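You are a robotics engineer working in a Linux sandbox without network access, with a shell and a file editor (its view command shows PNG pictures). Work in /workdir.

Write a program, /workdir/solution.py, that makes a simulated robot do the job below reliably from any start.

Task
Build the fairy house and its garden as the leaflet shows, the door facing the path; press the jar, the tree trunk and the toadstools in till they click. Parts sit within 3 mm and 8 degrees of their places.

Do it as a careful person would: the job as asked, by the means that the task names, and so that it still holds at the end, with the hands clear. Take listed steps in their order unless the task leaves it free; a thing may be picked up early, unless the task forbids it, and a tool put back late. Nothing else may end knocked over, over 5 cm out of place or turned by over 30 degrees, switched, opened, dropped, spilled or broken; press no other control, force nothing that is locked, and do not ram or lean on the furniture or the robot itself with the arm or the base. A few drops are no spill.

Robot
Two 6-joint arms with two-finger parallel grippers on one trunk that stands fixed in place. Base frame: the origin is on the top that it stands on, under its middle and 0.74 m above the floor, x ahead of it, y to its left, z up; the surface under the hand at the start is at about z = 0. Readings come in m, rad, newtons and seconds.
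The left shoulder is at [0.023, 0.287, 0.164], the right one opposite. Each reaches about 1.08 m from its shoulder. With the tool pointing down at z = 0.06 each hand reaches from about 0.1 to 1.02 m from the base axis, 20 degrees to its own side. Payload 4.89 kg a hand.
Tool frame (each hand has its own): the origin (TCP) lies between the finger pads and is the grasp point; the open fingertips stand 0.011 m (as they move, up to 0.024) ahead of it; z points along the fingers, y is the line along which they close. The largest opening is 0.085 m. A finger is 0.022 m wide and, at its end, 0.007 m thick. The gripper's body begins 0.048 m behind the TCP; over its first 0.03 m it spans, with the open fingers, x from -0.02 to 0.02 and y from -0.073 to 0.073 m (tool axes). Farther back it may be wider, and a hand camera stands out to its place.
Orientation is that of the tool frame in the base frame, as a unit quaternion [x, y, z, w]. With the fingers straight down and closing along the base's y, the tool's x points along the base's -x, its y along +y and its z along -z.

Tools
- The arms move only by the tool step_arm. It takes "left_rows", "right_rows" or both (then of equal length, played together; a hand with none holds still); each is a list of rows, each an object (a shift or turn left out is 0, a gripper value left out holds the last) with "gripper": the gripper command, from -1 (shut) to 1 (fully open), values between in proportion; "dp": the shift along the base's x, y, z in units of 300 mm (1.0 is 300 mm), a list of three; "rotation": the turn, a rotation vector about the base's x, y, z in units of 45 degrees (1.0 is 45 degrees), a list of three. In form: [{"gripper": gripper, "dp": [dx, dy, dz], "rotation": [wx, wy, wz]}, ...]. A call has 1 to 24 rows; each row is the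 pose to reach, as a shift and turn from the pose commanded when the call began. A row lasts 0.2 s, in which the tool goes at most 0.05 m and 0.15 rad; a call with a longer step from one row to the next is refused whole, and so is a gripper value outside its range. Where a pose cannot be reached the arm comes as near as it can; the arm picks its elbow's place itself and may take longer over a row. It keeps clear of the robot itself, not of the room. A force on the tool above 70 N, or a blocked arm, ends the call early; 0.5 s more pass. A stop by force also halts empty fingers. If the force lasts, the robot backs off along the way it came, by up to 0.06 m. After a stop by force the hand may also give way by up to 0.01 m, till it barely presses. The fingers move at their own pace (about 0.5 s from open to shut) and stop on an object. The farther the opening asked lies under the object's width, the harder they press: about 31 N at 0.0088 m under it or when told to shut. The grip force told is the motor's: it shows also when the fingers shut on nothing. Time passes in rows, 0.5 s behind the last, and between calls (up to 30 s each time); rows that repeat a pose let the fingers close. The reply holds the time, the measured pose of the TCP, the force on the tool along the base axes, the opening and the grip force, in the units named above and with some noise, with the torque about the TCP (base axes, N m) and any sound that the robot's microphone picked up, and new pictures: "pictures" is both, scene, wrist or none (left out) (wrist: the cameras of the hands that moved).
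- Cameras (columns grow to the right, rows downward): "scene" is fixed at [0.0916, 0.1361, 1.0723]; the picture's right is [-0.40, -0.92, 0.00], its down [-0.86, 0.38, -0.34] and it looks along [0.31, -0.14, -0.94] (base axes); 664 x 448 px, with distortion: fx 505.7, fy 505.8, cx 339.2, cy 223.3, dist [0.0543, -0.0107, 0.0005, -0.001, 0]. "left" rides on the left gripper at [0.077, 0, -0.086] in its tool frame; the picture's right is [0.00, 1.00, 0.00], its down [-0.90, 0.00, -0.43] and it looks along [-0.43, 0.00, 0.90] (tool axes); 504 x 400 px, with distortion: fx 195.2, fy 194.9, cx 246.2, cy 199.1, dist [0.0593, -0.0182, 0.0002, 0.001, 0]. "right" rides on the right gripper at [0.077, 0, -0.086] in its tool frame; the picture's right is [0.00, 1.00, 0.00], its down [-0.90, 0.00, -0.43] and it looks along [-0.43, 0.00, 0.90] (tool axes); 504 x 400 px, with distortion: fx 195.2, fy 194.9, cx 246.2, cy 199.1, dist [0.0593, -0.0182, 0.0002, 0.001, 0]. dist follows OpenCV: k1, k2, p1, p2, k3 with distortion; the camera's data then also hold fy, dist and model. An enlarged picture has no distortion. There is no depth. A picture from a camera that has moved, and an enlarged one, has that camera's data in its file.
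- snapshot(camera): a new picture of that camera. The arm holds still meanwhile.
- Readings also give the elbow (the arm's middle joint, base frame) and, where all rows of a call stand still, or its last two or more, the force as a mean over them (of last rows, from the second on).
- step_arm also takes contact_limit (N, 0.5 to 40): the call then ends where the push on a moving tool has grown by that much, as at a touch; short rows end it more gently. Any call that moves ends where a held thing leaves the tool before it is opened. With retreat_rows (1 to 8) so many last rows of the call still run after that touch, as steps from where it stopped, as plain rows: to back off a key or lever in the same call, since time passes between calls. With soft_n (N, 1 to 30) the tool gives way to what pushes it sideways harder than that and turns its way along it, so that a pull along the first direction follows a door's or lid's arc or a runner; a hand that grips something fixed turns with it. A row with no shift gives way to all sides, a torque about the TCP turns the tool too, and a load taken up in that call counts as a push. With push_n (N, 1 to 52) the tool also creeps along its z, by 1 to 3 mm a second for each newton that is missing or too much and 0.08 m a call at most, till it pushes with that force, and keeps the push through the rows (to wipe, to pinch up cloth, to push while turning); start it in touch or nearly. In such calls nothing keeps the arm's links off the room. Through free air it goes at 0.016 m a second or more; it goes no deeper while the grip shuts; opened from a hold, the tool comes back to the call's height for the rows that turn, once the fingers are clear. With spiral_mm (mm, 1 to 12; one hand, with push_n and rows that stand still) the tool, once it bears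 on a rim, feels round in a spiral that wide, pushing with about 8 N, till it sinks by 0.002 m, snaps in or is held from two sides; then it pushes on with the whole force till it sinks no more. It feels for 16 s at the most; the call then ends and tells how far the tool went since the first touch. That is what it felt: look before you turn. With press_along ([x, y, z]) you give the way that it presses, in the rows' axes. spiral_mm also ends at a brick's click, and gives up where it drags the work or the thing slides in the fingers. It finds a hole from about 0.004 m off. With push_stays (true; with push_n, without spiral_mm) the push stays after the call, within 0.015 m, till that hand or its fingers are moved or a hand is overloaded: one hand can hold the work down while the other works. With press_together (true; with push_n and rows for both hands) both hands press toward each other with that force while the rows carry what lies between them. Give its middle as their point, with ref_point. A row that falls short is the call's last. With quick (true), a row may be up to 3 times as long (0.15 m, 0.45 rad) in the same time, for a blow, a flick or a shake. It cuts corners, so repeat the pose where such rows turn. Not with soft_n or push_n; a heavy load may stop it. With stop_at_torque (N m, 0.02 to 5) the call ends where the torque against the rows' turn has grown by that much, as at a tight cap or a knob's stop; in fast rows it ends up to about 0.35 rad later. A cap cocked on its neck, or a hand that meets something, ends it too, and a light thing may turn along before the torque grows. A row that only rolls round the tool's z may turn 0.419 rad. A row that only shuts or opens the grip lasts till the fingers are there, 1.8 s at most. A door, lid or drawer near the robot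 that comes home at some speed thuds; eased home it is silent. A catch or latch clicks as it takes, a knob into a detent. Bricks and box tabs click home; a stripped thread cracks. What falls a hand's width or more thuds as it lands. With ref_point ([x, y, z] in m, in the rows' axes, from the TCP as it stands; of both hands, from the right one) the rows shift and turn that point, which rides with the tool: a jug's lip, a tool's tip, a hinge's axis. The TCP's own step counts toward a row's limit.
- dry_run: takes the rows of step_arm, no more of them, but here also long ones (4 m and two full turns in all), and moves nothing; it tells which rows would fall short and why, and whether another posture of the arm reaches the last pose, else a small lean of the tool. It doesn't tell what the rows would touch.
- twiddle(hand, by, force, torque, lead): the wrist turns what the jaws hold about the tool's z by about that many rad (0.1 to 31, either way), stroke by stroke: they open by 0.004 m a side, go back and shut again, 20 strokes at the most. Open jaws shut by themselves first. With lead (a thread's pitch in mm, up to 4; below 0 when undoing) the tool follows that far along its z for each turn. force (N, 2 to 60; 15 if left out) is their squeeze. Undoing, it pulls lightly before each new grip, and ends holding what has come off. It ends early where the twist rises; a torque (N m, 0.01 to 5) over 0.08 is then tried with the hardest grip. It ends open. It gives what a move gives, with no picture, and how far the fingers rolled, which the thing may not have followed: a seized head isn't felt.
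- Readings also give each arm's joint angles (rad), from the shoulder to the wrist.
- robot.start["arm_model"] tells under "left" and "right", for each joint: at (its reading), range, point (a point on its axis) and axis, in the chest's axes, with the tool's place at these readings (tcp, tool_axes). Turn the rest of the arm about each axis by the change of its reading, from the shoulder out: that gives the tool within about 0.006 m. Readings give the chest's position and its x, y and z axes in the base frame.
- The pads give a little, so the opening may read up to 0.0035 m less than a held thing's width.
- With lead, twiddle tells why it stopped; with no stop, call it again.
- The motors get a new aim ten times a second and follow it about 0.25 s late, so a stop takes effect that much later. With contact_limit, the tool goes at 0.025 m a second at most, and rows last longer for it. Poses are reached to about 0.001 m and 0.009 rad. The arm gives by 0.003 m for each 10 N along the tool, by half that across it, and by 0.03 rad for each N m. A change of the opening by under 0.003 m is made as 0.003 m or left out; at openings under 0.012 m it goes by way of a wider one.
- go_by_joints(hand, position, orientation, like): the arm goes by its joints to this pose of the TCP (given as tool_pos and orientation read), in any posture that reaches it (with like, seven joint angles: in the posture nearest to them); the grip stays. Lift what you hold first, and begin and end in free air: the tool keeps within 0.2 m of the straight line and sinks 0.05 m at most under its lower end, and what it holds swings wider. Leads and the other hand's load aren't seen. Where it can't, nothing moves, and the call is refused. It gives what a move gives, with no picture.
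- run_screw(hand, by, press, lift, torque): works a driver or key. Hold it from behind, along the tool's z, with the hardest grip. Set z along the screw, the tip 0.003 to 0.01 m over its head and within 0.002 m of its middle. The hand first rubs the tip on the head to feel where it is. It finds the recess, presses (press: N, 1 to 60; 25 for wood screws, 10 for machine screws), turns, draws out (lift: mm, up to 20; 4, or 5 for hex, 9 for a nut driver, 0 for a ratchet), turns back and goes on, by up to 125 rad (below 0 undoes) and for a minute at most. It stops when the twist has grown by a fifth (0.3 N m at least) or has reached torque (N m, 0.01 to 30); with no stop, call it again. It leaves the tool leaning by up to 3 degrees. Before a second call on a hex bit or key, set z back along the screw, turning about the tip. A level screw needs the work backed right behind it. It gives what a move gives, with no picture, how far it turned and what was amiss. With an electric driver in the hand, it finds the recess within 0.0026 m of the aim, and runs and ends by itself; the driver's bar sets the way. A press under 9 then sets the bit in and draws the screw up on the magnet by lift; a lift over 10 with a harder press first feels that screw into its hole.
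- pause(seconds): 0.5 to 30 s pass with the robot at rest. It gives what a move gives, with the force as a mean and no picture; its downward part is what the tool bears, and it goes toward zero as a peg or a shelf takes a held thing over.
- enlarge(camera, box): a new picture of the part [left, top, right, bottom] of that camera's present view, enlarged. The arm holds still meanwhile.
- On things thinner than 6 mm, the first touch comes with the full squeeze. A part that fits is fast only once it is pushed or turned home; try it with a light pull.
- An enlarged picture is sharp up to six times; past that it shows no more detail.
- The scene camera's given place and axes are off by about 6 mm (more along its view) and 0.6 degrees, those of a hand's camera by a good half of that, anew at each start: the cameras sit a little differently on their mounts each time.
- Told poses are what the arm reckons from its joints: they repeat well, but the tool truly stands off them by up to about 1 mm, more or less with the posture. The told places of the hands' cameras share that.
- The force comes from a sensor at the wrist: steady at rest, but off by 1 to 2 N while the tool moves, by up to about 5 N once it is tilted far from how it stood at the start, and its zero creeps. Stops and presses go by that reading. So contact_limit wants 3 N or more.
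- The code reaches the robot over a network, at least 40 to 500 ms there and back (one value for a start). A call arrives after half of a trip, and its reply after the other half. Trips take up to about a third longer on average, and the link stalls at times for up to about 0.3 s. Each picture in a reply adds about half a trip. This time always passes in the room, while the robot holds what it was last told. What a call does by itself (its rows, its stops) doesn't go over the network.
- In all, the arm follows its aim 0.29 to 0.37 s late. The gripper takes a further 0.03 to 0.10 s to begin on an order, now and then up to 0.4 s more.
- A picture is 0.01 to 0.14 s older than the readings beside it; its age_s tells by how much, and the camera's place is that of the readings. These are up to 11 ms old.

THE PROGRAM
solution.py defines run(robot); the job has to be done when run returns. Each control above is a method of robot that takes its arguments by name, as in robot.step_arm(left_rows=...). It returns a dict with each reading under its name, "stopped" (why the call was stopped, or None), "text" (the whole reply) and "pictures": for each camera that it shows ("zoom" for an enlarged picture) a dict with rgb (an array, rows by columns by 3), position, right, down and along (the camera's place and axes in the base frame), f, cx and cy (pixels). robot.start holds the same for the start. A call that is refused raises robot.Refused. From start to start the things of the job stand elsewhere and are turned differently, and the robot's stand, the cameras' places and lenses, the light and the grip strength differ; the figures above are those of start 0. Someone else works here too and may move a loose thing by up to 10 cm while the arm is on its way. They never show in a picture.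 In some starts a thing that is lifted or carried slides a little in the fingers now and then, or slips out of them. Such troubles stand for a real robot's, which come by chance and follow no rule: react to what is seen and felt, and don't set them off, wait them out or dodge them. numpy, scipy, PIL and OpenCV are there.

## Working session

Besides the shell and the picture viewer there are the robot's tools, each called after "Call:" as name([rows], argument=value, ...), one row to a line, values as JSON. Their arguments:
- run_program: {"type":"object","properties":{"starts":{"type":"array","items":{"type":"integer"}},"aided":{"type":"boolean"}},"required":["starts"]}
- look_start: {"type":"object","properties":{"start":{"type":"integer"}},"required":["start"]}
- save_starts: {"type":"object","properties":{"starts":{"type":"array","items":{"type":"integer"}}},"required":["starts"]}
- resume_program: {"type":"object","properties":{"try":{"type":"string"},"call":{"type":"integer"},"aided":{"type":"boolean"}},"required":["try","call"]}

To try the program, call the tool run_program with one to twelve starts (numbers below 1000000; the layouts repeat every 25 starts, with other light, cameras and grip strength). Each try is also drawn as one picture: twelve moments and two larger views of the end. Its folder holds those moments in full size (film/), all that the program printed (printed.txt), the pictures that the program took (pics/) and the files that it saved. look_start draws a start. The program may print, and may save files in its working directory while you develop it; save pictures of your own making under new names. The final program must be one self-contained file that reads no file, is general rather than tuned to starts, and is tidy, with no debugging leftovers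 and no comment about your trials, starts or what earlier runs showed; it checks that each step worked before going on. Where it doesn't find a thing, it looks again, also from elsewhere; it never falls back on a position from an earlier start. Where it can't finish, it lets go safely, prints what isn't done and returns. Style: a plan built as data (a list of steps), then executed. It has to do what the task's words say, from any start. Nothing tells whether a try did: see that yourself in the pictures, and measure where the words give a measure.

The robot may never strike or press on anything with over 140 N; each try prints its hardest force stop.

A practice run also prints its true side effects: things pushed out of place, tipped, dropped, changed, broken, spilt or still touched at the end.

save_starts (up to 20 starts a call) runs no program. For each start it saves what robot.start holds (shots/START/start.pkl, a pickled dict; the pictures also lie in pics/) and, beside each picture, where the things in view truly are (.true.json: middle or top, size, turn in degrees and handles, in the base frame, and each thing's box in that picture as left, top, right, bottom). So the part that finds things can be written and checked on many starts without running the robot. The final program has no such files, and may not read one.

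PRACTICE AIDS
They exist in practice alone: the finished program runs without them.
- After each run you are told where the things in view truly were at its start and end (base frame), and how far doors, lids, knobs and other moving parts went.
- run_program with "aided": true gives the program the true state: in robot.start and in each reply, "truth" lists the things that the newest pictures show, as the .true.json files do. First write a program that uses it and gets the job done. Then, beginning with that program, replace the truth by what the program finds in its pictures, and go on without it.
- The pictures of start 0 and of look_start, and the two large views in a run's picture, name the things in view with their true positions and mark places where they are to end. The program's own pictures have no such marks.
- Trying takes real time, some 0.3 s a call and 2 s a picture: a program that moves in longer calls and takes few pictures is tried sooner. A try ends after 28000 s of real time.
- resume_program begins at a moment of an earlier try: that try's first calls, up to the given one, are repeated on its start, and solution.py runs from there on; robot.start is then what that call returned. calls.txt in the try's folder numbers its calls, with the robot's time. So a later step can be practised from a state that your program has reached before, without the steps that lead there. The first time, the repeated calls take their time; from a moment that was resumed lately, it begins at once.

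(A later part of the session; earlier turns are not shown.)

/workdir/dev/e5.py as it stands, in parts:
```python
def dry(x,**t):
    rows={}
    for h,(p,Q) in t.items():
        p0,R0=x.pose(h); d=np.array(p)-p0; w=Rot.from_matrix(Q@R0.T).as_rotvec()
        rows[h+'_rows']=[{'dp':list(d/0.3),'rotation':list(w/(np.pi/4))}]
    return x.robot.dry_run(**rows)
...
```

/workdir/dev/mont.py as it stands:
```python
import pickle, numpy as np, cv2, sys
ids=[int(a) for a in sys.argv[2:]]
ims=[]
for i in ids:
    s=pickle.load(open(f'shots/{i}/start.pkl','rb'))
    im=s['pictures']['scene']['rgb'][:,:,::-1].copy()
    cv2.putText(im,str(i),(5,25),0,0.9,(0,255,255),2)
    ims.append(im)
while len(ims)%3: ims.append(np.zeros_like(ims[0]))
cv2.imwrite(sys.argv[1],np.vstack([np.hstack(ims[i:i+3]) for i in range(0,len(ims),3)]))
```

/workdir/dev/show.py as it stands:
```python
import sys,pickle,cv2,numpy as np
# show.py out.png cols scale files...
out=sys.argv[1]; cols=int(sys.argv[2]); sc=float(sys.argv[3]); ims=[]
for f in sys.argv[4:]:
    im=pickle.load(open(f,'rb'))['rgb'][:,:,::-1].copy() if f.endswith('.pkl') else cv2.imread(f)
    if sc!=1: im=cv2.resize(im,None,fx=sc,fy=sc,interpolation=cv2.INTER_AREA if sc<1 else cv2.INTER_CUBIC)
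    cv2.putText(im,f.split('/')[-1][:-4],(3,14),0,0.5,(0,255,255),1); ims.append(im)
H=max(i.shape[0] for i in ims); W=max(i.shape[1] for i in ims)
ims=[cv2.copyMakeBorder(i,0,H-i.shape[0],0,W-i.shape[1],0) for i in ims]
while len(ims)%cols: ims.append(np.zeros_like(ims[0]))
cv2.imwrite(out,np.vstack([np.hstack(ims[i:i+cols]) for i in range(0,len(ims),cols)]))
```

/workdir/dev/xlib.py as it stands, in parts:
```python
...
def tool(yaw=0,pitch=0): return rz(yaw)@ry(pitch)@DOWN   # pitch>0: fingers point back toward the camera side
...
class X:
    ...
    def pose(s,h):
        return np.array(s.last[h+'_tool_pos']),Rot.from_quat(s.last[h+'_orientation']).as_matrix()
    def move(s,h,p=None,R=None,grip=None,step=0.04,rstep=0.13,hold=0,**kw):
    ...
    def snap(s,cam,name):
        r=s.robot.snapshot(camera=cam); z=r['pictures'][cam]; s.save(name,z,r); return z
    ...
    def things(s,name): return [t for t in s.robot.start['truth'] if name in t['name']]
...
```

View /workdir/dev/a.png

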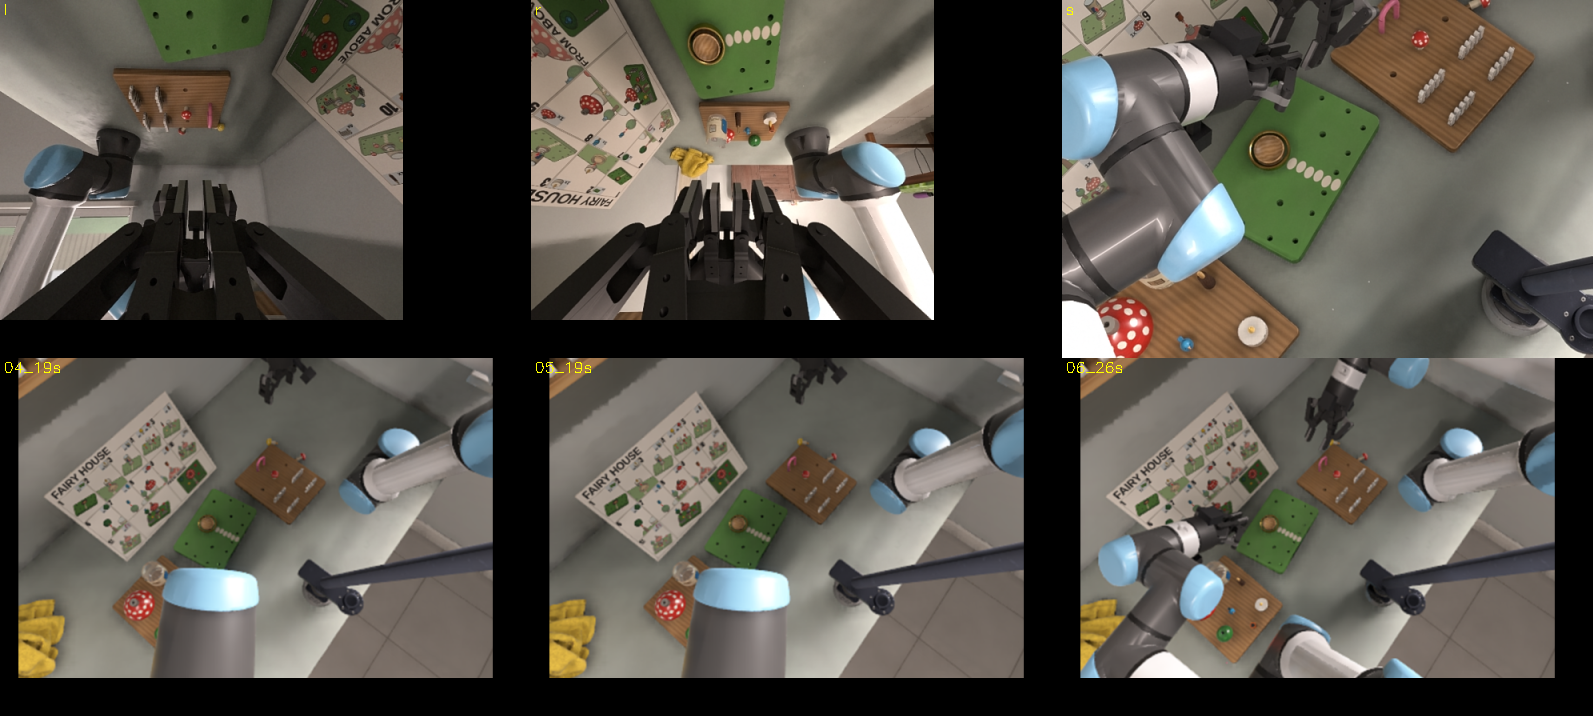

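```bash
cd /workdir
python3 - <<'E'
import pickle,glob
seen=set()
for f in sorted(glob.glob('runs/00[678]*/*.pkl')):
    z=pickle.load(open(f,'rb'))
    for t in z['reading'].get('truth',[]) or []:
        if any(k in t['name'] for k in ('board','leaflet','cloth','rag','shelf','towel')) or t['name'] not in ('garden slab','small electric candle','spotted roof','chimney pot','tree crown','little bird','picket fence','garden arch','cottage jar','tree trunk','toadstool'):
            k=(f.split('/')[1][4:],t['name'])
            if k not in seen: seen.add(k); print(k,{a:b for a,b in t.items() if a not in('box','name')})
E
python3 dev/mont.py dev/m0.png 11 21 14 16 17 19; python3 -c "
import cv2; a=cv2.imread('dev/m0.png'); print(a.shape)"
```

```text
(896, 1992, 3)
```

View /workdir/dev/m0.png

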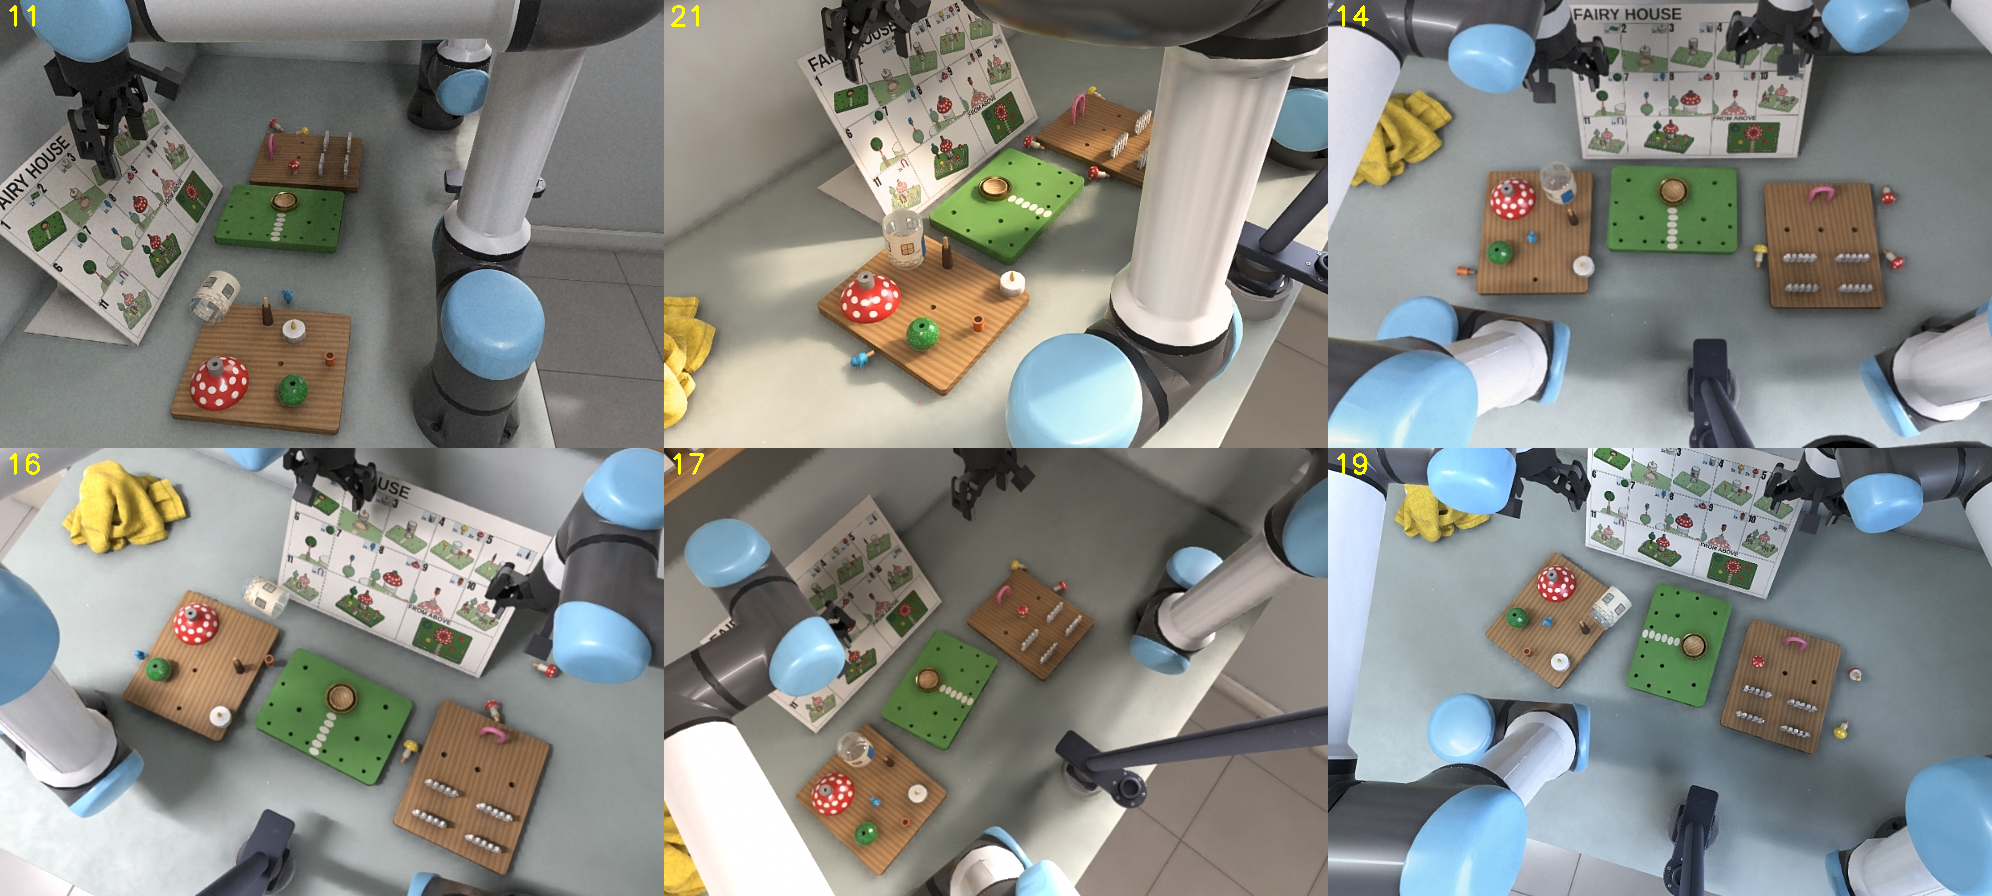

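```bash
cd /workdir; cat > dev/t2.py <<'E'
import pickle,cv2,numpy as np,json
for c in ['scene','left','right']:
    for t in json.load(open(f'shots/21/pics/000_{c}.true.json'))['things']:
        if 'leaf' in t['name']: print(t)
def rays(z):
    H,W=z['rgb'].shape[:2]; u,v=np.meshgrid(np.arange(W),np.arange(H))
    K=np.array([[z['f'],0,z['cx']],[0,z['fy'],z['cy']],[0,0,1]])
    q=cv2.undistortPoints(np.stack([u,v],-1).reshape(-1,1,2).astype('f8'),K,np.array(z['dist'])).reshape(H,W,2)
    return q[...,:1]*z['right']+q[...,1:]*z['down']+z['along']
A=[]
for i in range(25):
    s=pickle.load(open(f'shots/{i}/start.pkl','rb')); z=s['pictures']['scene']
    th=json.load(open(f'shots/{i}/pics/000_scene.true.json'))['things']
    ax=[t['centre'][0] for t in th if 'arch' in t['name']][0]; off=round((ax-0.45)/0.05)*0.05
    d=rays(z); sl=d[...,0]/-d[...,2]; xg=z['position'][0]+sl*z['position'][2]
    im=z['rgb'].astype(float)+1
    m=(im[...,0]/im[...,1]>1.25)&(im[...,1]/im[...,2]>1.25)&(xg>0.85+off)&(d[...,2]<0)
    # wall foot from left wrist picture
    w=s['pictures']['right']; dw=rays(w); xw=w['position'][0]+dw[...,0]/-dw[...,2]*w['position'][2]
    g=cv2.GaussianBlur(w['rgb'].astype('f4').sum(2),(0,0),1)[:,200:300].mean(1); rows=[r for r in range(150,325) if 0.64+off<xw[r,250]<0.9+off]
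    r=max(rows,key=lambda r:abs(g[r+1]-g[r-1]))
    if m.sum()>300 and abs(z['position'][1])<0.4:
        lo=np.percentile(sl[m],1); A.append((z['position'][0]-off,z['position'][2],lo)); print(i,round(off,2),z['position'],round(lo,3),round(np.percentile(sl[m],99),3),'wall',round(xw[r,250]-off,3))
    else: print(i,round(off,2),'wall',round(xw[r,250]-off,3))
A=np.array(A); M=np.c_[np.ones(len(A)),A[:,2]]; b=A[:,0]+A[:,2]*A[:,1]; x=np.linalg.lstsq(M,b,rcond=None)[0]; print('shelf x,z',x,(M@x-b).round(3))
E
python3 dev/t2.py
```

```text
{'name': 'fairy house leaflet', 'centre': [0.608, 0.017, 0.133], 'size': [0.42, 0.193, 0.265], 'yaw': -89.0, 'tilt': 0, 'foot_top_z': [0.0, 0.265], 'box': [132, -6, 374, 231]}
{'name': 'fairy house leaflet', 'centre': [0.608, 0.017, 0.133], 'size': [0.42, 0.193, 0.265], 'yaw': -89.0, 'tilt': 0, 'foot_top_z': [0.0, 0.265], 'box': [-15, 137, 295, 358]}
{'name': 'fairy house leaflet', 'centre': [0.608, 0.017, 0.133], 'size': [0.42, 0.193, 0.265], 'yaw': -89.0, 'tilt': 0, 'foot_top_z': [0.0, 0.265], 'box': [268, 65, 509, 269]}
0 0.0 [0.0916 0.1361 1.0723] 1.055 1.111 wall 0.804
1 -0.1 [ 0.0201 -0.1726  1.0126] 0.968 1.219 wall 0.8
2 -0.05 wall 0.809
3 0.0 [ 0.0933 -0.0216  1.0154] 1.188 1.448 wall 0.655
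4 -0.05 [-0.0507 -0.0417  1.3945] 0.621 0.845 wall 0.803
5 0.0 wall 0.806
6 0.0 wall 0.773
7 0.0 wall 0.796
8 0.0 [ 0.1392 -0.0104  1.0589] 0.948 1.242 wall 0.642
9 -0.05 wall 0.8
10 -0.05 wall 0.795
11 0.0 wall 0.801
12 0.0 wall 0.747
13 0.0 [ 0.126  -0.0263  1.0591] 1.008 1.065 wall 0.802
14 -0.1 wall 0.77
15 -0.1 wall 0.799
16 -0.1 wall 0.657
17 -0.05 [0.0099 0.2659 1.0231] 1.237 1.386 wall 0.806
18 -0.05 wall 0.799
19 -0.05 wall 0.749
20 -0.05 [ 0.0562 -0.1433  1.0027] 1.135 1.206 wall 0.808
21 0.0 wall 0.858
22 0.0 [ 0.0643 -0.1258  0.9799] 1.346 1.413 wall 0.773
23 0.0 wall 0.796
24 -0.05 wall 0.81
shelf x,z [0.4364318  0.72058406] [-0.026  0.034 -0.007  0.019 -0.023 -0.031  0.002  0.01   0.023]
```

```bash
cd /workdir; cat > dev/kin0.py <<'E'
import numpy as np
UP=np.array([0,0,1.])
def ik(h,p,R):
    m=np.array([1,-1 if h=='left' else 1,1.]); p=p*m; x=R[:,0]*m; z=R[:,2]*m
    W=p-0.242*z-[0.06,-0.42,0.164]; r=np.hypot(W[0],W[1])
    if r<0.135: return None
    a=np.arctan2(W[1],W[0])-np.arcsin(0.134/r)
    f=np.array([np.cos(a),np.sin(a),0]); l=np.array([-f[1],f[0],0])
    q6=np.arccos(np.clip(z@l,-1,1)); th=np.arctan2(-z@f,-z[2]); e=np.cos(th)*f-np.sin(th)*UP
    q7=np.arctan2(x@np.cross(z,-e),x@-e); P=W-0.1*e; s,t=P@f,P[2]
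    c=(s*s+t*t-0.425**2-0.392**2)/(2*0.425*0.392)
    if abs(c)>1: return None
    q4=np.arccos(c); q2=np.arctan2(s,t)-np.arctan2(0.392*np.sin(q4),0.425+0.392*c)
    return np.array([a,q2,q4,q2+q4-th,q6,q7])
E
cat > dev/e6.py <<'E'
def run(robot):
    x=X(robot); s=robot.start
    off=round((x.things('arch')[0]['centre'][0]-0.45)/0.05)*0.05
    x.move('right',[0.42,-0.2,0.28]); x.move('left',[0.42,0.3,0.28])
    if s['pictures']['scene']['position'][1]>0.12:
        for i,z in enumerate((0.36,0.5)):
            x.move('left',[0.45+off,0.3,z],tool(0,-80)); x.snap('left','shelf%d'%i); print(x.last['left_joint angles'],ik('left',*x.pose('left')).round(3))
        x.move('left',[0.42,0.3,0.28],tool())
    print([ (t['name'],t['centre'],t['size'],t['yaw']) for t in x.last.get('truth',[]) if 'board' in t['name'] or 'leaf' in t['name']])
    rng=np.random.default_rng(int(abs(s['left_tool_pos'][0])*1e4)); out=[]
    while len(out)<130:
        h='left' if rng.random()<0.5 else 'right'; sg=1 if h=='left' else -1
        r=rng.uniform(0.1,0.27); a=rng.uniform(-1.3,0.5)*sg
        P=np.array([0.06+r*np.cos(a),0.42*sg+r*np.sin(a),rng.choice([0.03,0.05,0.07,0.12,0.2])])
        tl=rng.choice([0,0,10,20,30,40]); d=a+np.radians(rng.uniform(-90,90))
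        Q=Rot.from_rotvec(np.radians(tl)*np.array([-np.sin(d),np.cos(d),0])).as_matrix()@tool(rng.uniform(-170,170))
        q=ik(h,P,Q)
        if q is None or abs(q[5])>3.0: continue
        p0,R0=x.pose(h); w=Rot.from_matrix(Q@R0.T).as_rotvec(); mid=P+[0.05,0,0]; mid=np.array([max(mid[0],0.36),mid[1],0.2])
        t=robot.dry_run(**{h+'_rows':[{'dp':list((mid-p0)/0.3),'rotation':list(w/(np.pi/4))},{'dp':list((P-p0)/0.3),'rotation':list(w/(np.pi/4))}]})['text']
        out.append((h,P,Q,q,t))
    pickle.dump(out,open('dry.pkl','wb'))
E
cat dev/xlib.py dev/kin0.py dev/e6.py > solution.py
```

```text
(no output)
```

Call:
run_program(starts=[0,17,5], aided=true)

```text
start 0: the program ran to its end; ended at 28 s after 137 calls; force stops 0; side effects: none; picture: runs/010_start0/film.png
truly, at the start (base frame, m): garden slab middle [0.428, 0.013, 0.016], turned -91.0 degrees; small electric candle middle [0.326, 0.21, 0.037], turned -3.0 degrees; spotted roof middle [0.413, 0.331, 0.043], turned 96.0 degrees; chimney pot middle [0.263, 0.373, 0.022], turned 119.0 degrees; tree crown middle [0.301, 0.331, 0.037], turned 96.0 degrees; little bird middle [0.337, 0.281, 0.024], turned -84.0 degrees; picket fence middle [0.262, -0.221, 0.029], turned -91.0 degrees; picket fence middle [0.26, -0.315, 0.029], turned -91.0 degrees; picket fence middle [0.317, -0.222, 0.029], turned -91.0 degrees; picket fence middle [0.315, -0.316, 0.029], turned -91.0 degrees; garden arch middle [0.436, -0.272, 0.042], turned -91.0 degrees; cottage jar middle [0.444, 0.233, 0.047], turned 136.0 degrees; tree trunk middle [0.378, 0.21, 0.043], turned 96.0 degrees; toadstool middle [0.307, -0.151, 0.01], turned 124.0 degrees; toadstool middle [0.505, -0.231, 0.01],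 turned -46.0 degrees; toadstool middle [0.375, -0.333, 0.028], turned 89.0 degrees
truly, at the end (base frame, m): garden slab middle [0.428, 0.013, 0.016], turned -91.0 degrees; small electric candle middle [0.326, 0.21, 0.037], turned -3.0 degrees; spotted roof middle [0.413, 0.331, 0.043], turned 96.0 degrees; chimney pot middle [0.263, 0.373, 0.022], turned 119.0 degrees; tree crown middle [0.301, 0.331, 0.037], turned 96.0 degrees; little bird middle [0.337, 0.281, 0.024], turned -84.0 degrees; picket fence middle [0.262, -0.221, 0.029], turned -91.0 degrees; picket fence middle [0.26, -0.315, 0.029], turned -91.0 degrees; picket fence middle [0.317, -0.222, 0.029], turned -91.0 degrees; picket fence middle [0.315, -0.316, 0.029], turned -91.0 degrees; garden arch middle [0.436, -0.272, 0.042], turned -91.0 degrees; cottage jar middle [0.444, 0.233, 0.047], turned 136.0 degrees; tree trunk middle [0.378, 0.21, 0.043], turned 96.0 degrees; toadstool middle [0.307, -0.151, 0.01], turned 124.0 degrees; toadstool middle [0.505, -0.231, 0.01], turned -46.0 degrees; toadstool middle [0.375, -0.333, 0.028], turned 89.0 degrees
[-0.086, -0.457, 0.0, 2.688, 3.618, 1.492, -0.019] [-0.09  -0.46   2.687  3.617  1.487 -0.02 ]
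[-0.099, -0.675, 0.0, 2.382, 3.107, 1.471, -0.016] [-0.097 -0.675  2.382  3.106  1.474 -0.015]
[]

start 17: the program ran to its end; ended at 57 s after 137 calls; force stops 0; side effects: none; picture: runs/010_start17/film.png
truly, at the start (base frame, m): garden slab middle [0.363, 0.052, 0.016], turned -79.0 degrees; small electric candle middle [0.24, 0.255, 0.037], turned 90.0 degrees; spotted roof middle [0.377, 0.362, 0.043], turned 90.0 degrees; chimney pot middle [0.22, 0.31, 0.022], turned 90.0 degrees; tree crown middle [0.265, 0.373, 0.037], turned 90.0 degrees; little bird middle [0.296, 0.32, 0.024], turned -90.0 degrees; picket fence middle [0.22, -0.162, 0.029], turned -91.0 degrees; picket fence middle [0.218, -0.256, 0.029], turned -91.0 degrees; picket fence middle [0.275, -0.163, 0.029], turned -91.0 degrees; picket fence middle [0.273, -0.257, 0.029], turned -91.0 degrees; garden arch middle [0.394, -0.212, 0.042], turned -91.0 degrees; cottage jar middle [0.39, 0.27, 0.057], turned -55.0 degrees; tree trunk middle [0.33, 0.245, 0.043], turned 90.0 degrees; toadstool middle [0.315, -0.33, 0.01], turned 60.0 degrees; toadstool middle [0.334, -0.211, 0.028], turned 89.0 degrees; toadstool middle [0.429, -0.322, 0.01], turned -101.0 degrees
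truly, at the end (base frame, m): garden slab middle [0.363, 0.052, 0.016], turned -79.0 degrees; small electric candle middle [0.24, 0.255, 0.037], turned 90.0 degrees; spotted roof middle [0.377, 0.362, 0.043], turned 90.0 degrees; chimney pot middle [0.22, 0.31, 0.022], turned 90.0 degrees; tree crown middle [0.265, 0.373, 0.037], turned 90.0 degrees; little bird middle [0.296, 0.32, 0.024], turned -90.0 degrees; picket fence middle [0.22, -0.162, 0.029], turned -91.0 degrees; picket fence middle [0.218, -0.256, 0.029], turned -91.0 degrees; picket fence middle [0.275, -0.163, 0.029], turned -91.0 degrees; picket fence middle [0.273, -0.257, 0.029], turned -91.0 degrees; garden arch middle [0.394, -0.212, 0.042], turned -91.0 degrees; cottage jar middle [0.39, 0.27, 0.057], turned -55.0 degrees; tree trunk middle [0.33, 0.245, 0.043], turned 90.0 degrees; toadstool middle [0.315, -0.33, 0.01], turned 60.0 degrees; toadstool middle [0.334, -0.211, 0.028], turned 89.0 degrees; toadstool middle [0.429, -0.322, 0.01], turned -101.0 degrees
[-0.134, -0.735, 0.0, 2.763, 3.412, 1.443, -0.026] [-0.134 -0.736  2.763  3.412  1.445 -0.027]
[-0.162, -0.885, 0.0, 2.429, 2.936, 1.407, -0.031] [-0.164 -0.886  2.43   2.935  1.405 -0.031]
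[]

start 5: the program ran to its end; ended at 57 s after 132 calls; force stops 0; side effects: none; picture: runs/010_start5/film.png
truly, at the start (base frame, m): garden slab middle [0.427, 0.097, 0.016], turned -92.0 degrees; small electric candle middle [0.315, 0.269, 0.037], turned -151.0 degrees; spotted roof middle [0.431, 0.408, 0.043], turned 94.0 degrees; chimney pot middle [0.278, 0.344, 0.022], turned 94.0 degrees; tree crown middle [0.318, 0.411, 0.037], turned 94.0 degrees; little bird middle [0.353, 0.36, 0.024], turned -86.0 degrees; picket fence middle [0.274, -0.129, 0.029], turned -84.0 degrees; picket fence middle [0.284, -0.222, 0.029], turned -84.0 degrees; picket fence middle [0.329, -0.123, 0.029], turned -84.0 degrees; picket fence middle [0.339, -0.216, 0.029], turned -84.0 degrees; garden arch middle [0.453, -0.156, 0.042], turned -84.0 degrees; cottage jar middle [0.451, 0.317, 0.057], turned -51.0 degrees; tree trunk middle [0.393, 0.288, 0.043], turned 94.0 degrees; toadstool middle [0.386, -0.101, 0.028], turned 96.0 degrees; toadstool middle [0.393, -0.163, 0.028], turned 96.0 degrees; toadstool middle [0.4, -0.224, 0.028], turned 96.0 degrees
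truly, at the end (base frame, m): garden slab middle [0.427, 0.097, 0.016], turned -92.0 degrees; small electric candle middle [0.315, 0.269, 0.037], turned -151.0 degrees; spotted roof middle [0.431, 0.408, 0.043], turned 94.0 degrees; chimney pot middle [0.278, 0.344, 0.022], turned 94.0 degrees; tree crown middle [0.318, 0.411, 0.037], turned 94.0 degrees; little bird middle [0.353, 0.36, 0.024], turned -86.0 degrees; picket fence middle [0.274, -0.129, 0.029], turned -84.0 degrees; picket fence middle [0.284, -0.222, 0.029], turned -84.0 degrees; picket fence middle [0.329, -0.123, 0.029], turned -84.0 degrees; picket fence middle [0.339, -0.216, 0.029], turned -84.0 degrees; garden arch middle [0.453, -0.156, 0.042], turned -84.0 degrees; cottage jar middle [0.451, 0.317, 0.057], turned -51.0 degrees; tree trunk middle [0.393, 0.288, 0.043], turned 94.0 degrees; toadstool middle [0.386, -0.101, 0.028], turned 96.0 degrees; toadstool middle [0.393, -0.163, 0.028], turned 96.0 degrees; toadstool middle [0.4, -0.224, 0.028], turned 96.0 degrees
[]
```

```bash
cd /workdir; python3 dev/show.py dev/a.png 4 0.9 runs/010_start0/shelf?.pkl runs/010_start17/shelf?.pkl; cat > dev/t3.py <<'E'
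import pickle,glob,numpy as np,re,collections
UP=np.array([0,0,1.])
def caps(q):
    a,q2,q4,q5,q6,q7=q
    f=np.array([np.cos(a),np.sin(a),0]); l=np.array([-f[1],f[0],0]); S=np.array([0.06,-0.42,0.164])
    u=np.sin(q2)*f+np.cos(q2)*UP; v=np.sin(q2+q4)*f+np.cos(q2+q4)*UP; th=q2+q4-q5
    e=np.cos(th)*f-np.sin(th)*UP; d=-np.cos(th)*UP-np.sin(th)*f; z=d*np.sin(q6)+l*np.cos(q6); x=-e*np.cos(q7)+np.cross(z,-e)*np.sin(q7); y=np.cross(z,x)
    E=S+0.425*u; P=E+0.392*v; W=P+0.134*l+0.1*e; T=W+0.242*z
    arm={'col':(S-0.164*UP,S+0.02*UP,0.06),'sh':(S+0.038*l,S+0.158*l,0.06),'up':(S+0.138*l,S+0.138*l+0.4*u,0.05)}
    hand={'w1':(P-0.013*l,P+0.127*l,0.04),'w2':(P+0.134*l-0.01*e,P+0.134*l+0.11*e,0.04),'w3':(W-0.02*z,W+0.06*z,0.04),'gb':(W+0.06*z,T-0.09*z,0.04),'gl':(T-0.07*z-0.055*y,T-0.07*z+0.055*y,0.02),'f1':(T+0.05*y,T+0.05*y-0.04*z,0.012),'f2':(T-0.05*y,T-0.05*y-0.04*z,0.012),'cam':(T+0.077*x-0.086*z,T+0.082*x-0.1*z,0.02),'fore':(E+0.007*l+0.15*v,P+0.007*l,0.038)}
    return arm,hand
def sd(a,b):
    t=np.linspace(0,1,30)[:,None]; A=a[0]+t*(a[1]-a[0]); B=b[0]+t*(b[1]-b[0])
    return np.linalg.norm(A[:,None]-B,axis=2).min()-a[2]-b[2]
rows=[]
for f in glob.glob('runs/010*/dry.pkl'):
    for h,P,Q,q,t in pickle.load(open(f,'rb')):
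        arm,hand=caps(q); d={(i,j):sd(a,b) for i,a in arm.items() for j,b in hand.items() if not(j=='fore' and i=='up')}
        k=min(d,key=d.get); why='ok' if 'every row' in t else re.sub(r'; short.*','',t.split('(',1)[1])[:50]
        rows.append((d[k],k,why,q[2],q[3],q[4]))
rows.sort(key=lambda r:r[0])
print(collections.Counter(r[2] for r in rows))
for r in rows:
    if (r[2]=='ok' and r[0]<0.013) or (r[2]!='ok' and r[0]>0.002): print(round(r[0],4),r[1],r[2],np.round(r[3:],2))
E
python3 dev/t3.py
```

```text
Counter({'ok': 227, "row 2: the arm would meet the robot's body": 142, 'row 1: joint 6 at its end (1 is at the shoulder)': 13, 'row 2: joint 6 at its end (1 is at the shoulder)': 8})
0.0023 ('col', 'f1') row 2: the arm would meet the robot's body [2.75 1.85 2.1 ]
0.0031 ('col', 'w1') row 2: the arm would meet the robot's body [2.86 2.16 1.57]
0.0032 ('sh', 'gl') row 2: the arm would meet the robot's body [2.83 1.87 1.57]
0.0033 ('sh', 'gl') row 2: the arm would meet the robot's body [2.78 1.78 1.57]
0.0034 ('sh', 'gl') row 2: the arm would meet the robot's body [2.83 1.87 1.61]
0.0042 ('col', 'w1') row 2: the arm would meet the robot's body [2.86 2.35 1.91]
0.0045 ('sh', 'cam') row 2: the arm would meet the robot's body [2.65 1.66 1.77]
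0.0057 ('sh', 'f2') row 2: the arm would meet the robot's body [2.37 1.13 1.77]
0.0076 ('sh', 'gl') row 2: the arm would meet the robot's body [2.77 1.85 1.57]
0.0077 ('sh', 'f2') row 2: the arm would meet the robot's body [2.59 1.55 1.96]
0.0082 ('sh', 'f1') row 2: the arm would meet the robot's body [2.47 1.38 1.71]
0.0088 ('col', 'f1') row 2: the arm would meet the robot's body [2.35 1.09 1.85]
0.009 ('sh', 'f2') row 2: the arm would meet the robot's body [2.47 1.37 1.62]
0.0096 ('sh', 'cam') row 2: the arm would meet the robot's body [2.65 1.64 1.72]
0.0099 ('col', 'w1') row 2: the arm would meet the robot's body [2.83 1.83 1.57]
0.0107 ('col', 'w1') row 2: the arm would meet the robot's body [2.84 2.24 1.57]
0.0109 ('col', 'w1') row 1: joint 6 at its end (1 is at the shoulder) [2.83 1.86 1.57]
0.0116 ('sh', 'f1') row 2: the arm would meet the robot's body [2.57 1.55 1.76]
0.0116 ('col', 'f2') row 2: the arm would meet the robot's body [2.61 1.63 1.9 ]
0.0119 ('col', 'w1') row 2: the arm would meet the robot's body [2.83 1.99 1.75]
0.0122 ('col', 'w1') row 2: the arm would meet the robot's body [2.83 1.9  1.57]
0.0134 ('sh', 'gl') row 2: the arm would meet the robot's body [2.63 1.64 1.53]
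0.0145 ('col', 'w1') row 2: the arm would meet the robot's body [2.83 2.26 1.57]
0.0152 ('col', 'w1') row 2: the arm would meet the robot's body [2.84 2.26 2.24]
0.0154 ('col', 'w1') row 1: joint 6 at its end (1 is at the shoulder) [2.82 1.91 1.55]
0.0173 ('sh', 'gl') row 2: the arm would meet the robot's body [2.6  1.55 1.46]
0.018 ('sh', 'gl') row 2: the arm would meet the robot's body [2.82 2.   1.91]
0.0184 ('sh', 'gl') row 2: the arm would meet the robot's body [2.72 1.83 1.91]
0.0206 ('col', 'w1') row 2: the arm would meet the robot's body [2.81 2.04 1.57]
0.0208 ('col', 'w1') row 2: the arm would meet the robot's body [2.81 1.91 1.73]
0.0209 ('sh', 'cam') row 2: the arm would meet the robot's body [2.69 1.84 1.67]
0.0215 ('col', 'w1') row 2: the arm would meet the robot's body [2.82 2.31 1.57]
0.0221 ('col', 'f2') row 2: the arm would meet the robot's body [2.73 1.95 1.89]
0.0229 ('col', 'w1') row 2: the arm would meet the robot's body [2.8  2.07 1.57]
0.0231 ('sh', 'gl') row 2: the arm would meet the robot's body [2.77 1.91 1.57]
0.0232 ('col', 'w1') row 2: the arm would meet the robot's body [2.81 2.32 1.57]
0.0252 ('col', 'w1') row 2: the arm would meet the robot's body [2.81 2.33 1.57]
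0.0256 ('sh', 'f2') row 1: joint 6 at its end (1 is at the shoulder) [2.61 1.53 1.62]
0.0262 ('sh', 'gl') row 2: the arm would meet the robot's body [2.64 1.71 1.91]
0.0266 ('col', 'w1') row 2: the arm would meet the robot's body [2.8  2.33 1.57]
0.0271 ('sh', 'cam') row 2: the arm would meet the robot's body [2.78 2.16 1.57]
0.0294 ('sh', 'f2') row 2: the arm would meet the robot's body [2.45 1.36 1.57]
0.031 ('col', 'w1') row 1: joint 6 at its end (1 is at the shoulder) [2.79 2.14 1.57]
0.0315 ('col', 'w1') row 2: the arm would meet the robot's body [2.79 2.36 1.57]
0.0323 ('sh', 'gl') row 2: the arm would meet the robot's body [2.65 1.62 1.57]
0.0338 ('col', 'w1') row 2: the arm would meet the robot's body [2.79 2.37 1.57]
0.0362 ('sh', 'cam') row 2: the arm would meet the robot's body [2.77 2.1  2.  ]
0.0414 ('col', 'w1') row 2: joint 6 at its end (1 is at the shoulder) [2.76 1.97 1.57]
0.0445 ('col', 'w1') row 1: joint 6 at its end (1 is at the shoulder) [2.76 2.49 1.74]
0.0503 ('col', 'w1') row 1: joint 6 at its end (1 is at the shoulder) [2.74 2.05 1.57]
0.0515 ('sh', 'f2') row 1: joint 6 at its end (1 is at the shoulder) [2.56 1.61 1.78]
0.0674 ('sh', 'f2') row 1: joint 6 at its end (1 is at the shoulder) [2.4  1.47 1.82]
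0.0789 ('up', 'w2') row 1: joint 6 at its end (1 is at the shoulder) [2.67 2.27 1.67]
0.1198 ('sh', 'f1') row 2: joint 6 at its end (1 is at the shoulder) [2.41 1.64 1.57]
0.1299 ('sh', 'f1') row 2: joint 6 at its end (1 is at the shoulder) [2.37 1.63 1.81]
0.1341 ('sh', 'f2') row 1: joint 6 at its end (1 is at the shoulder) [2.37 1.66 1.84]
```

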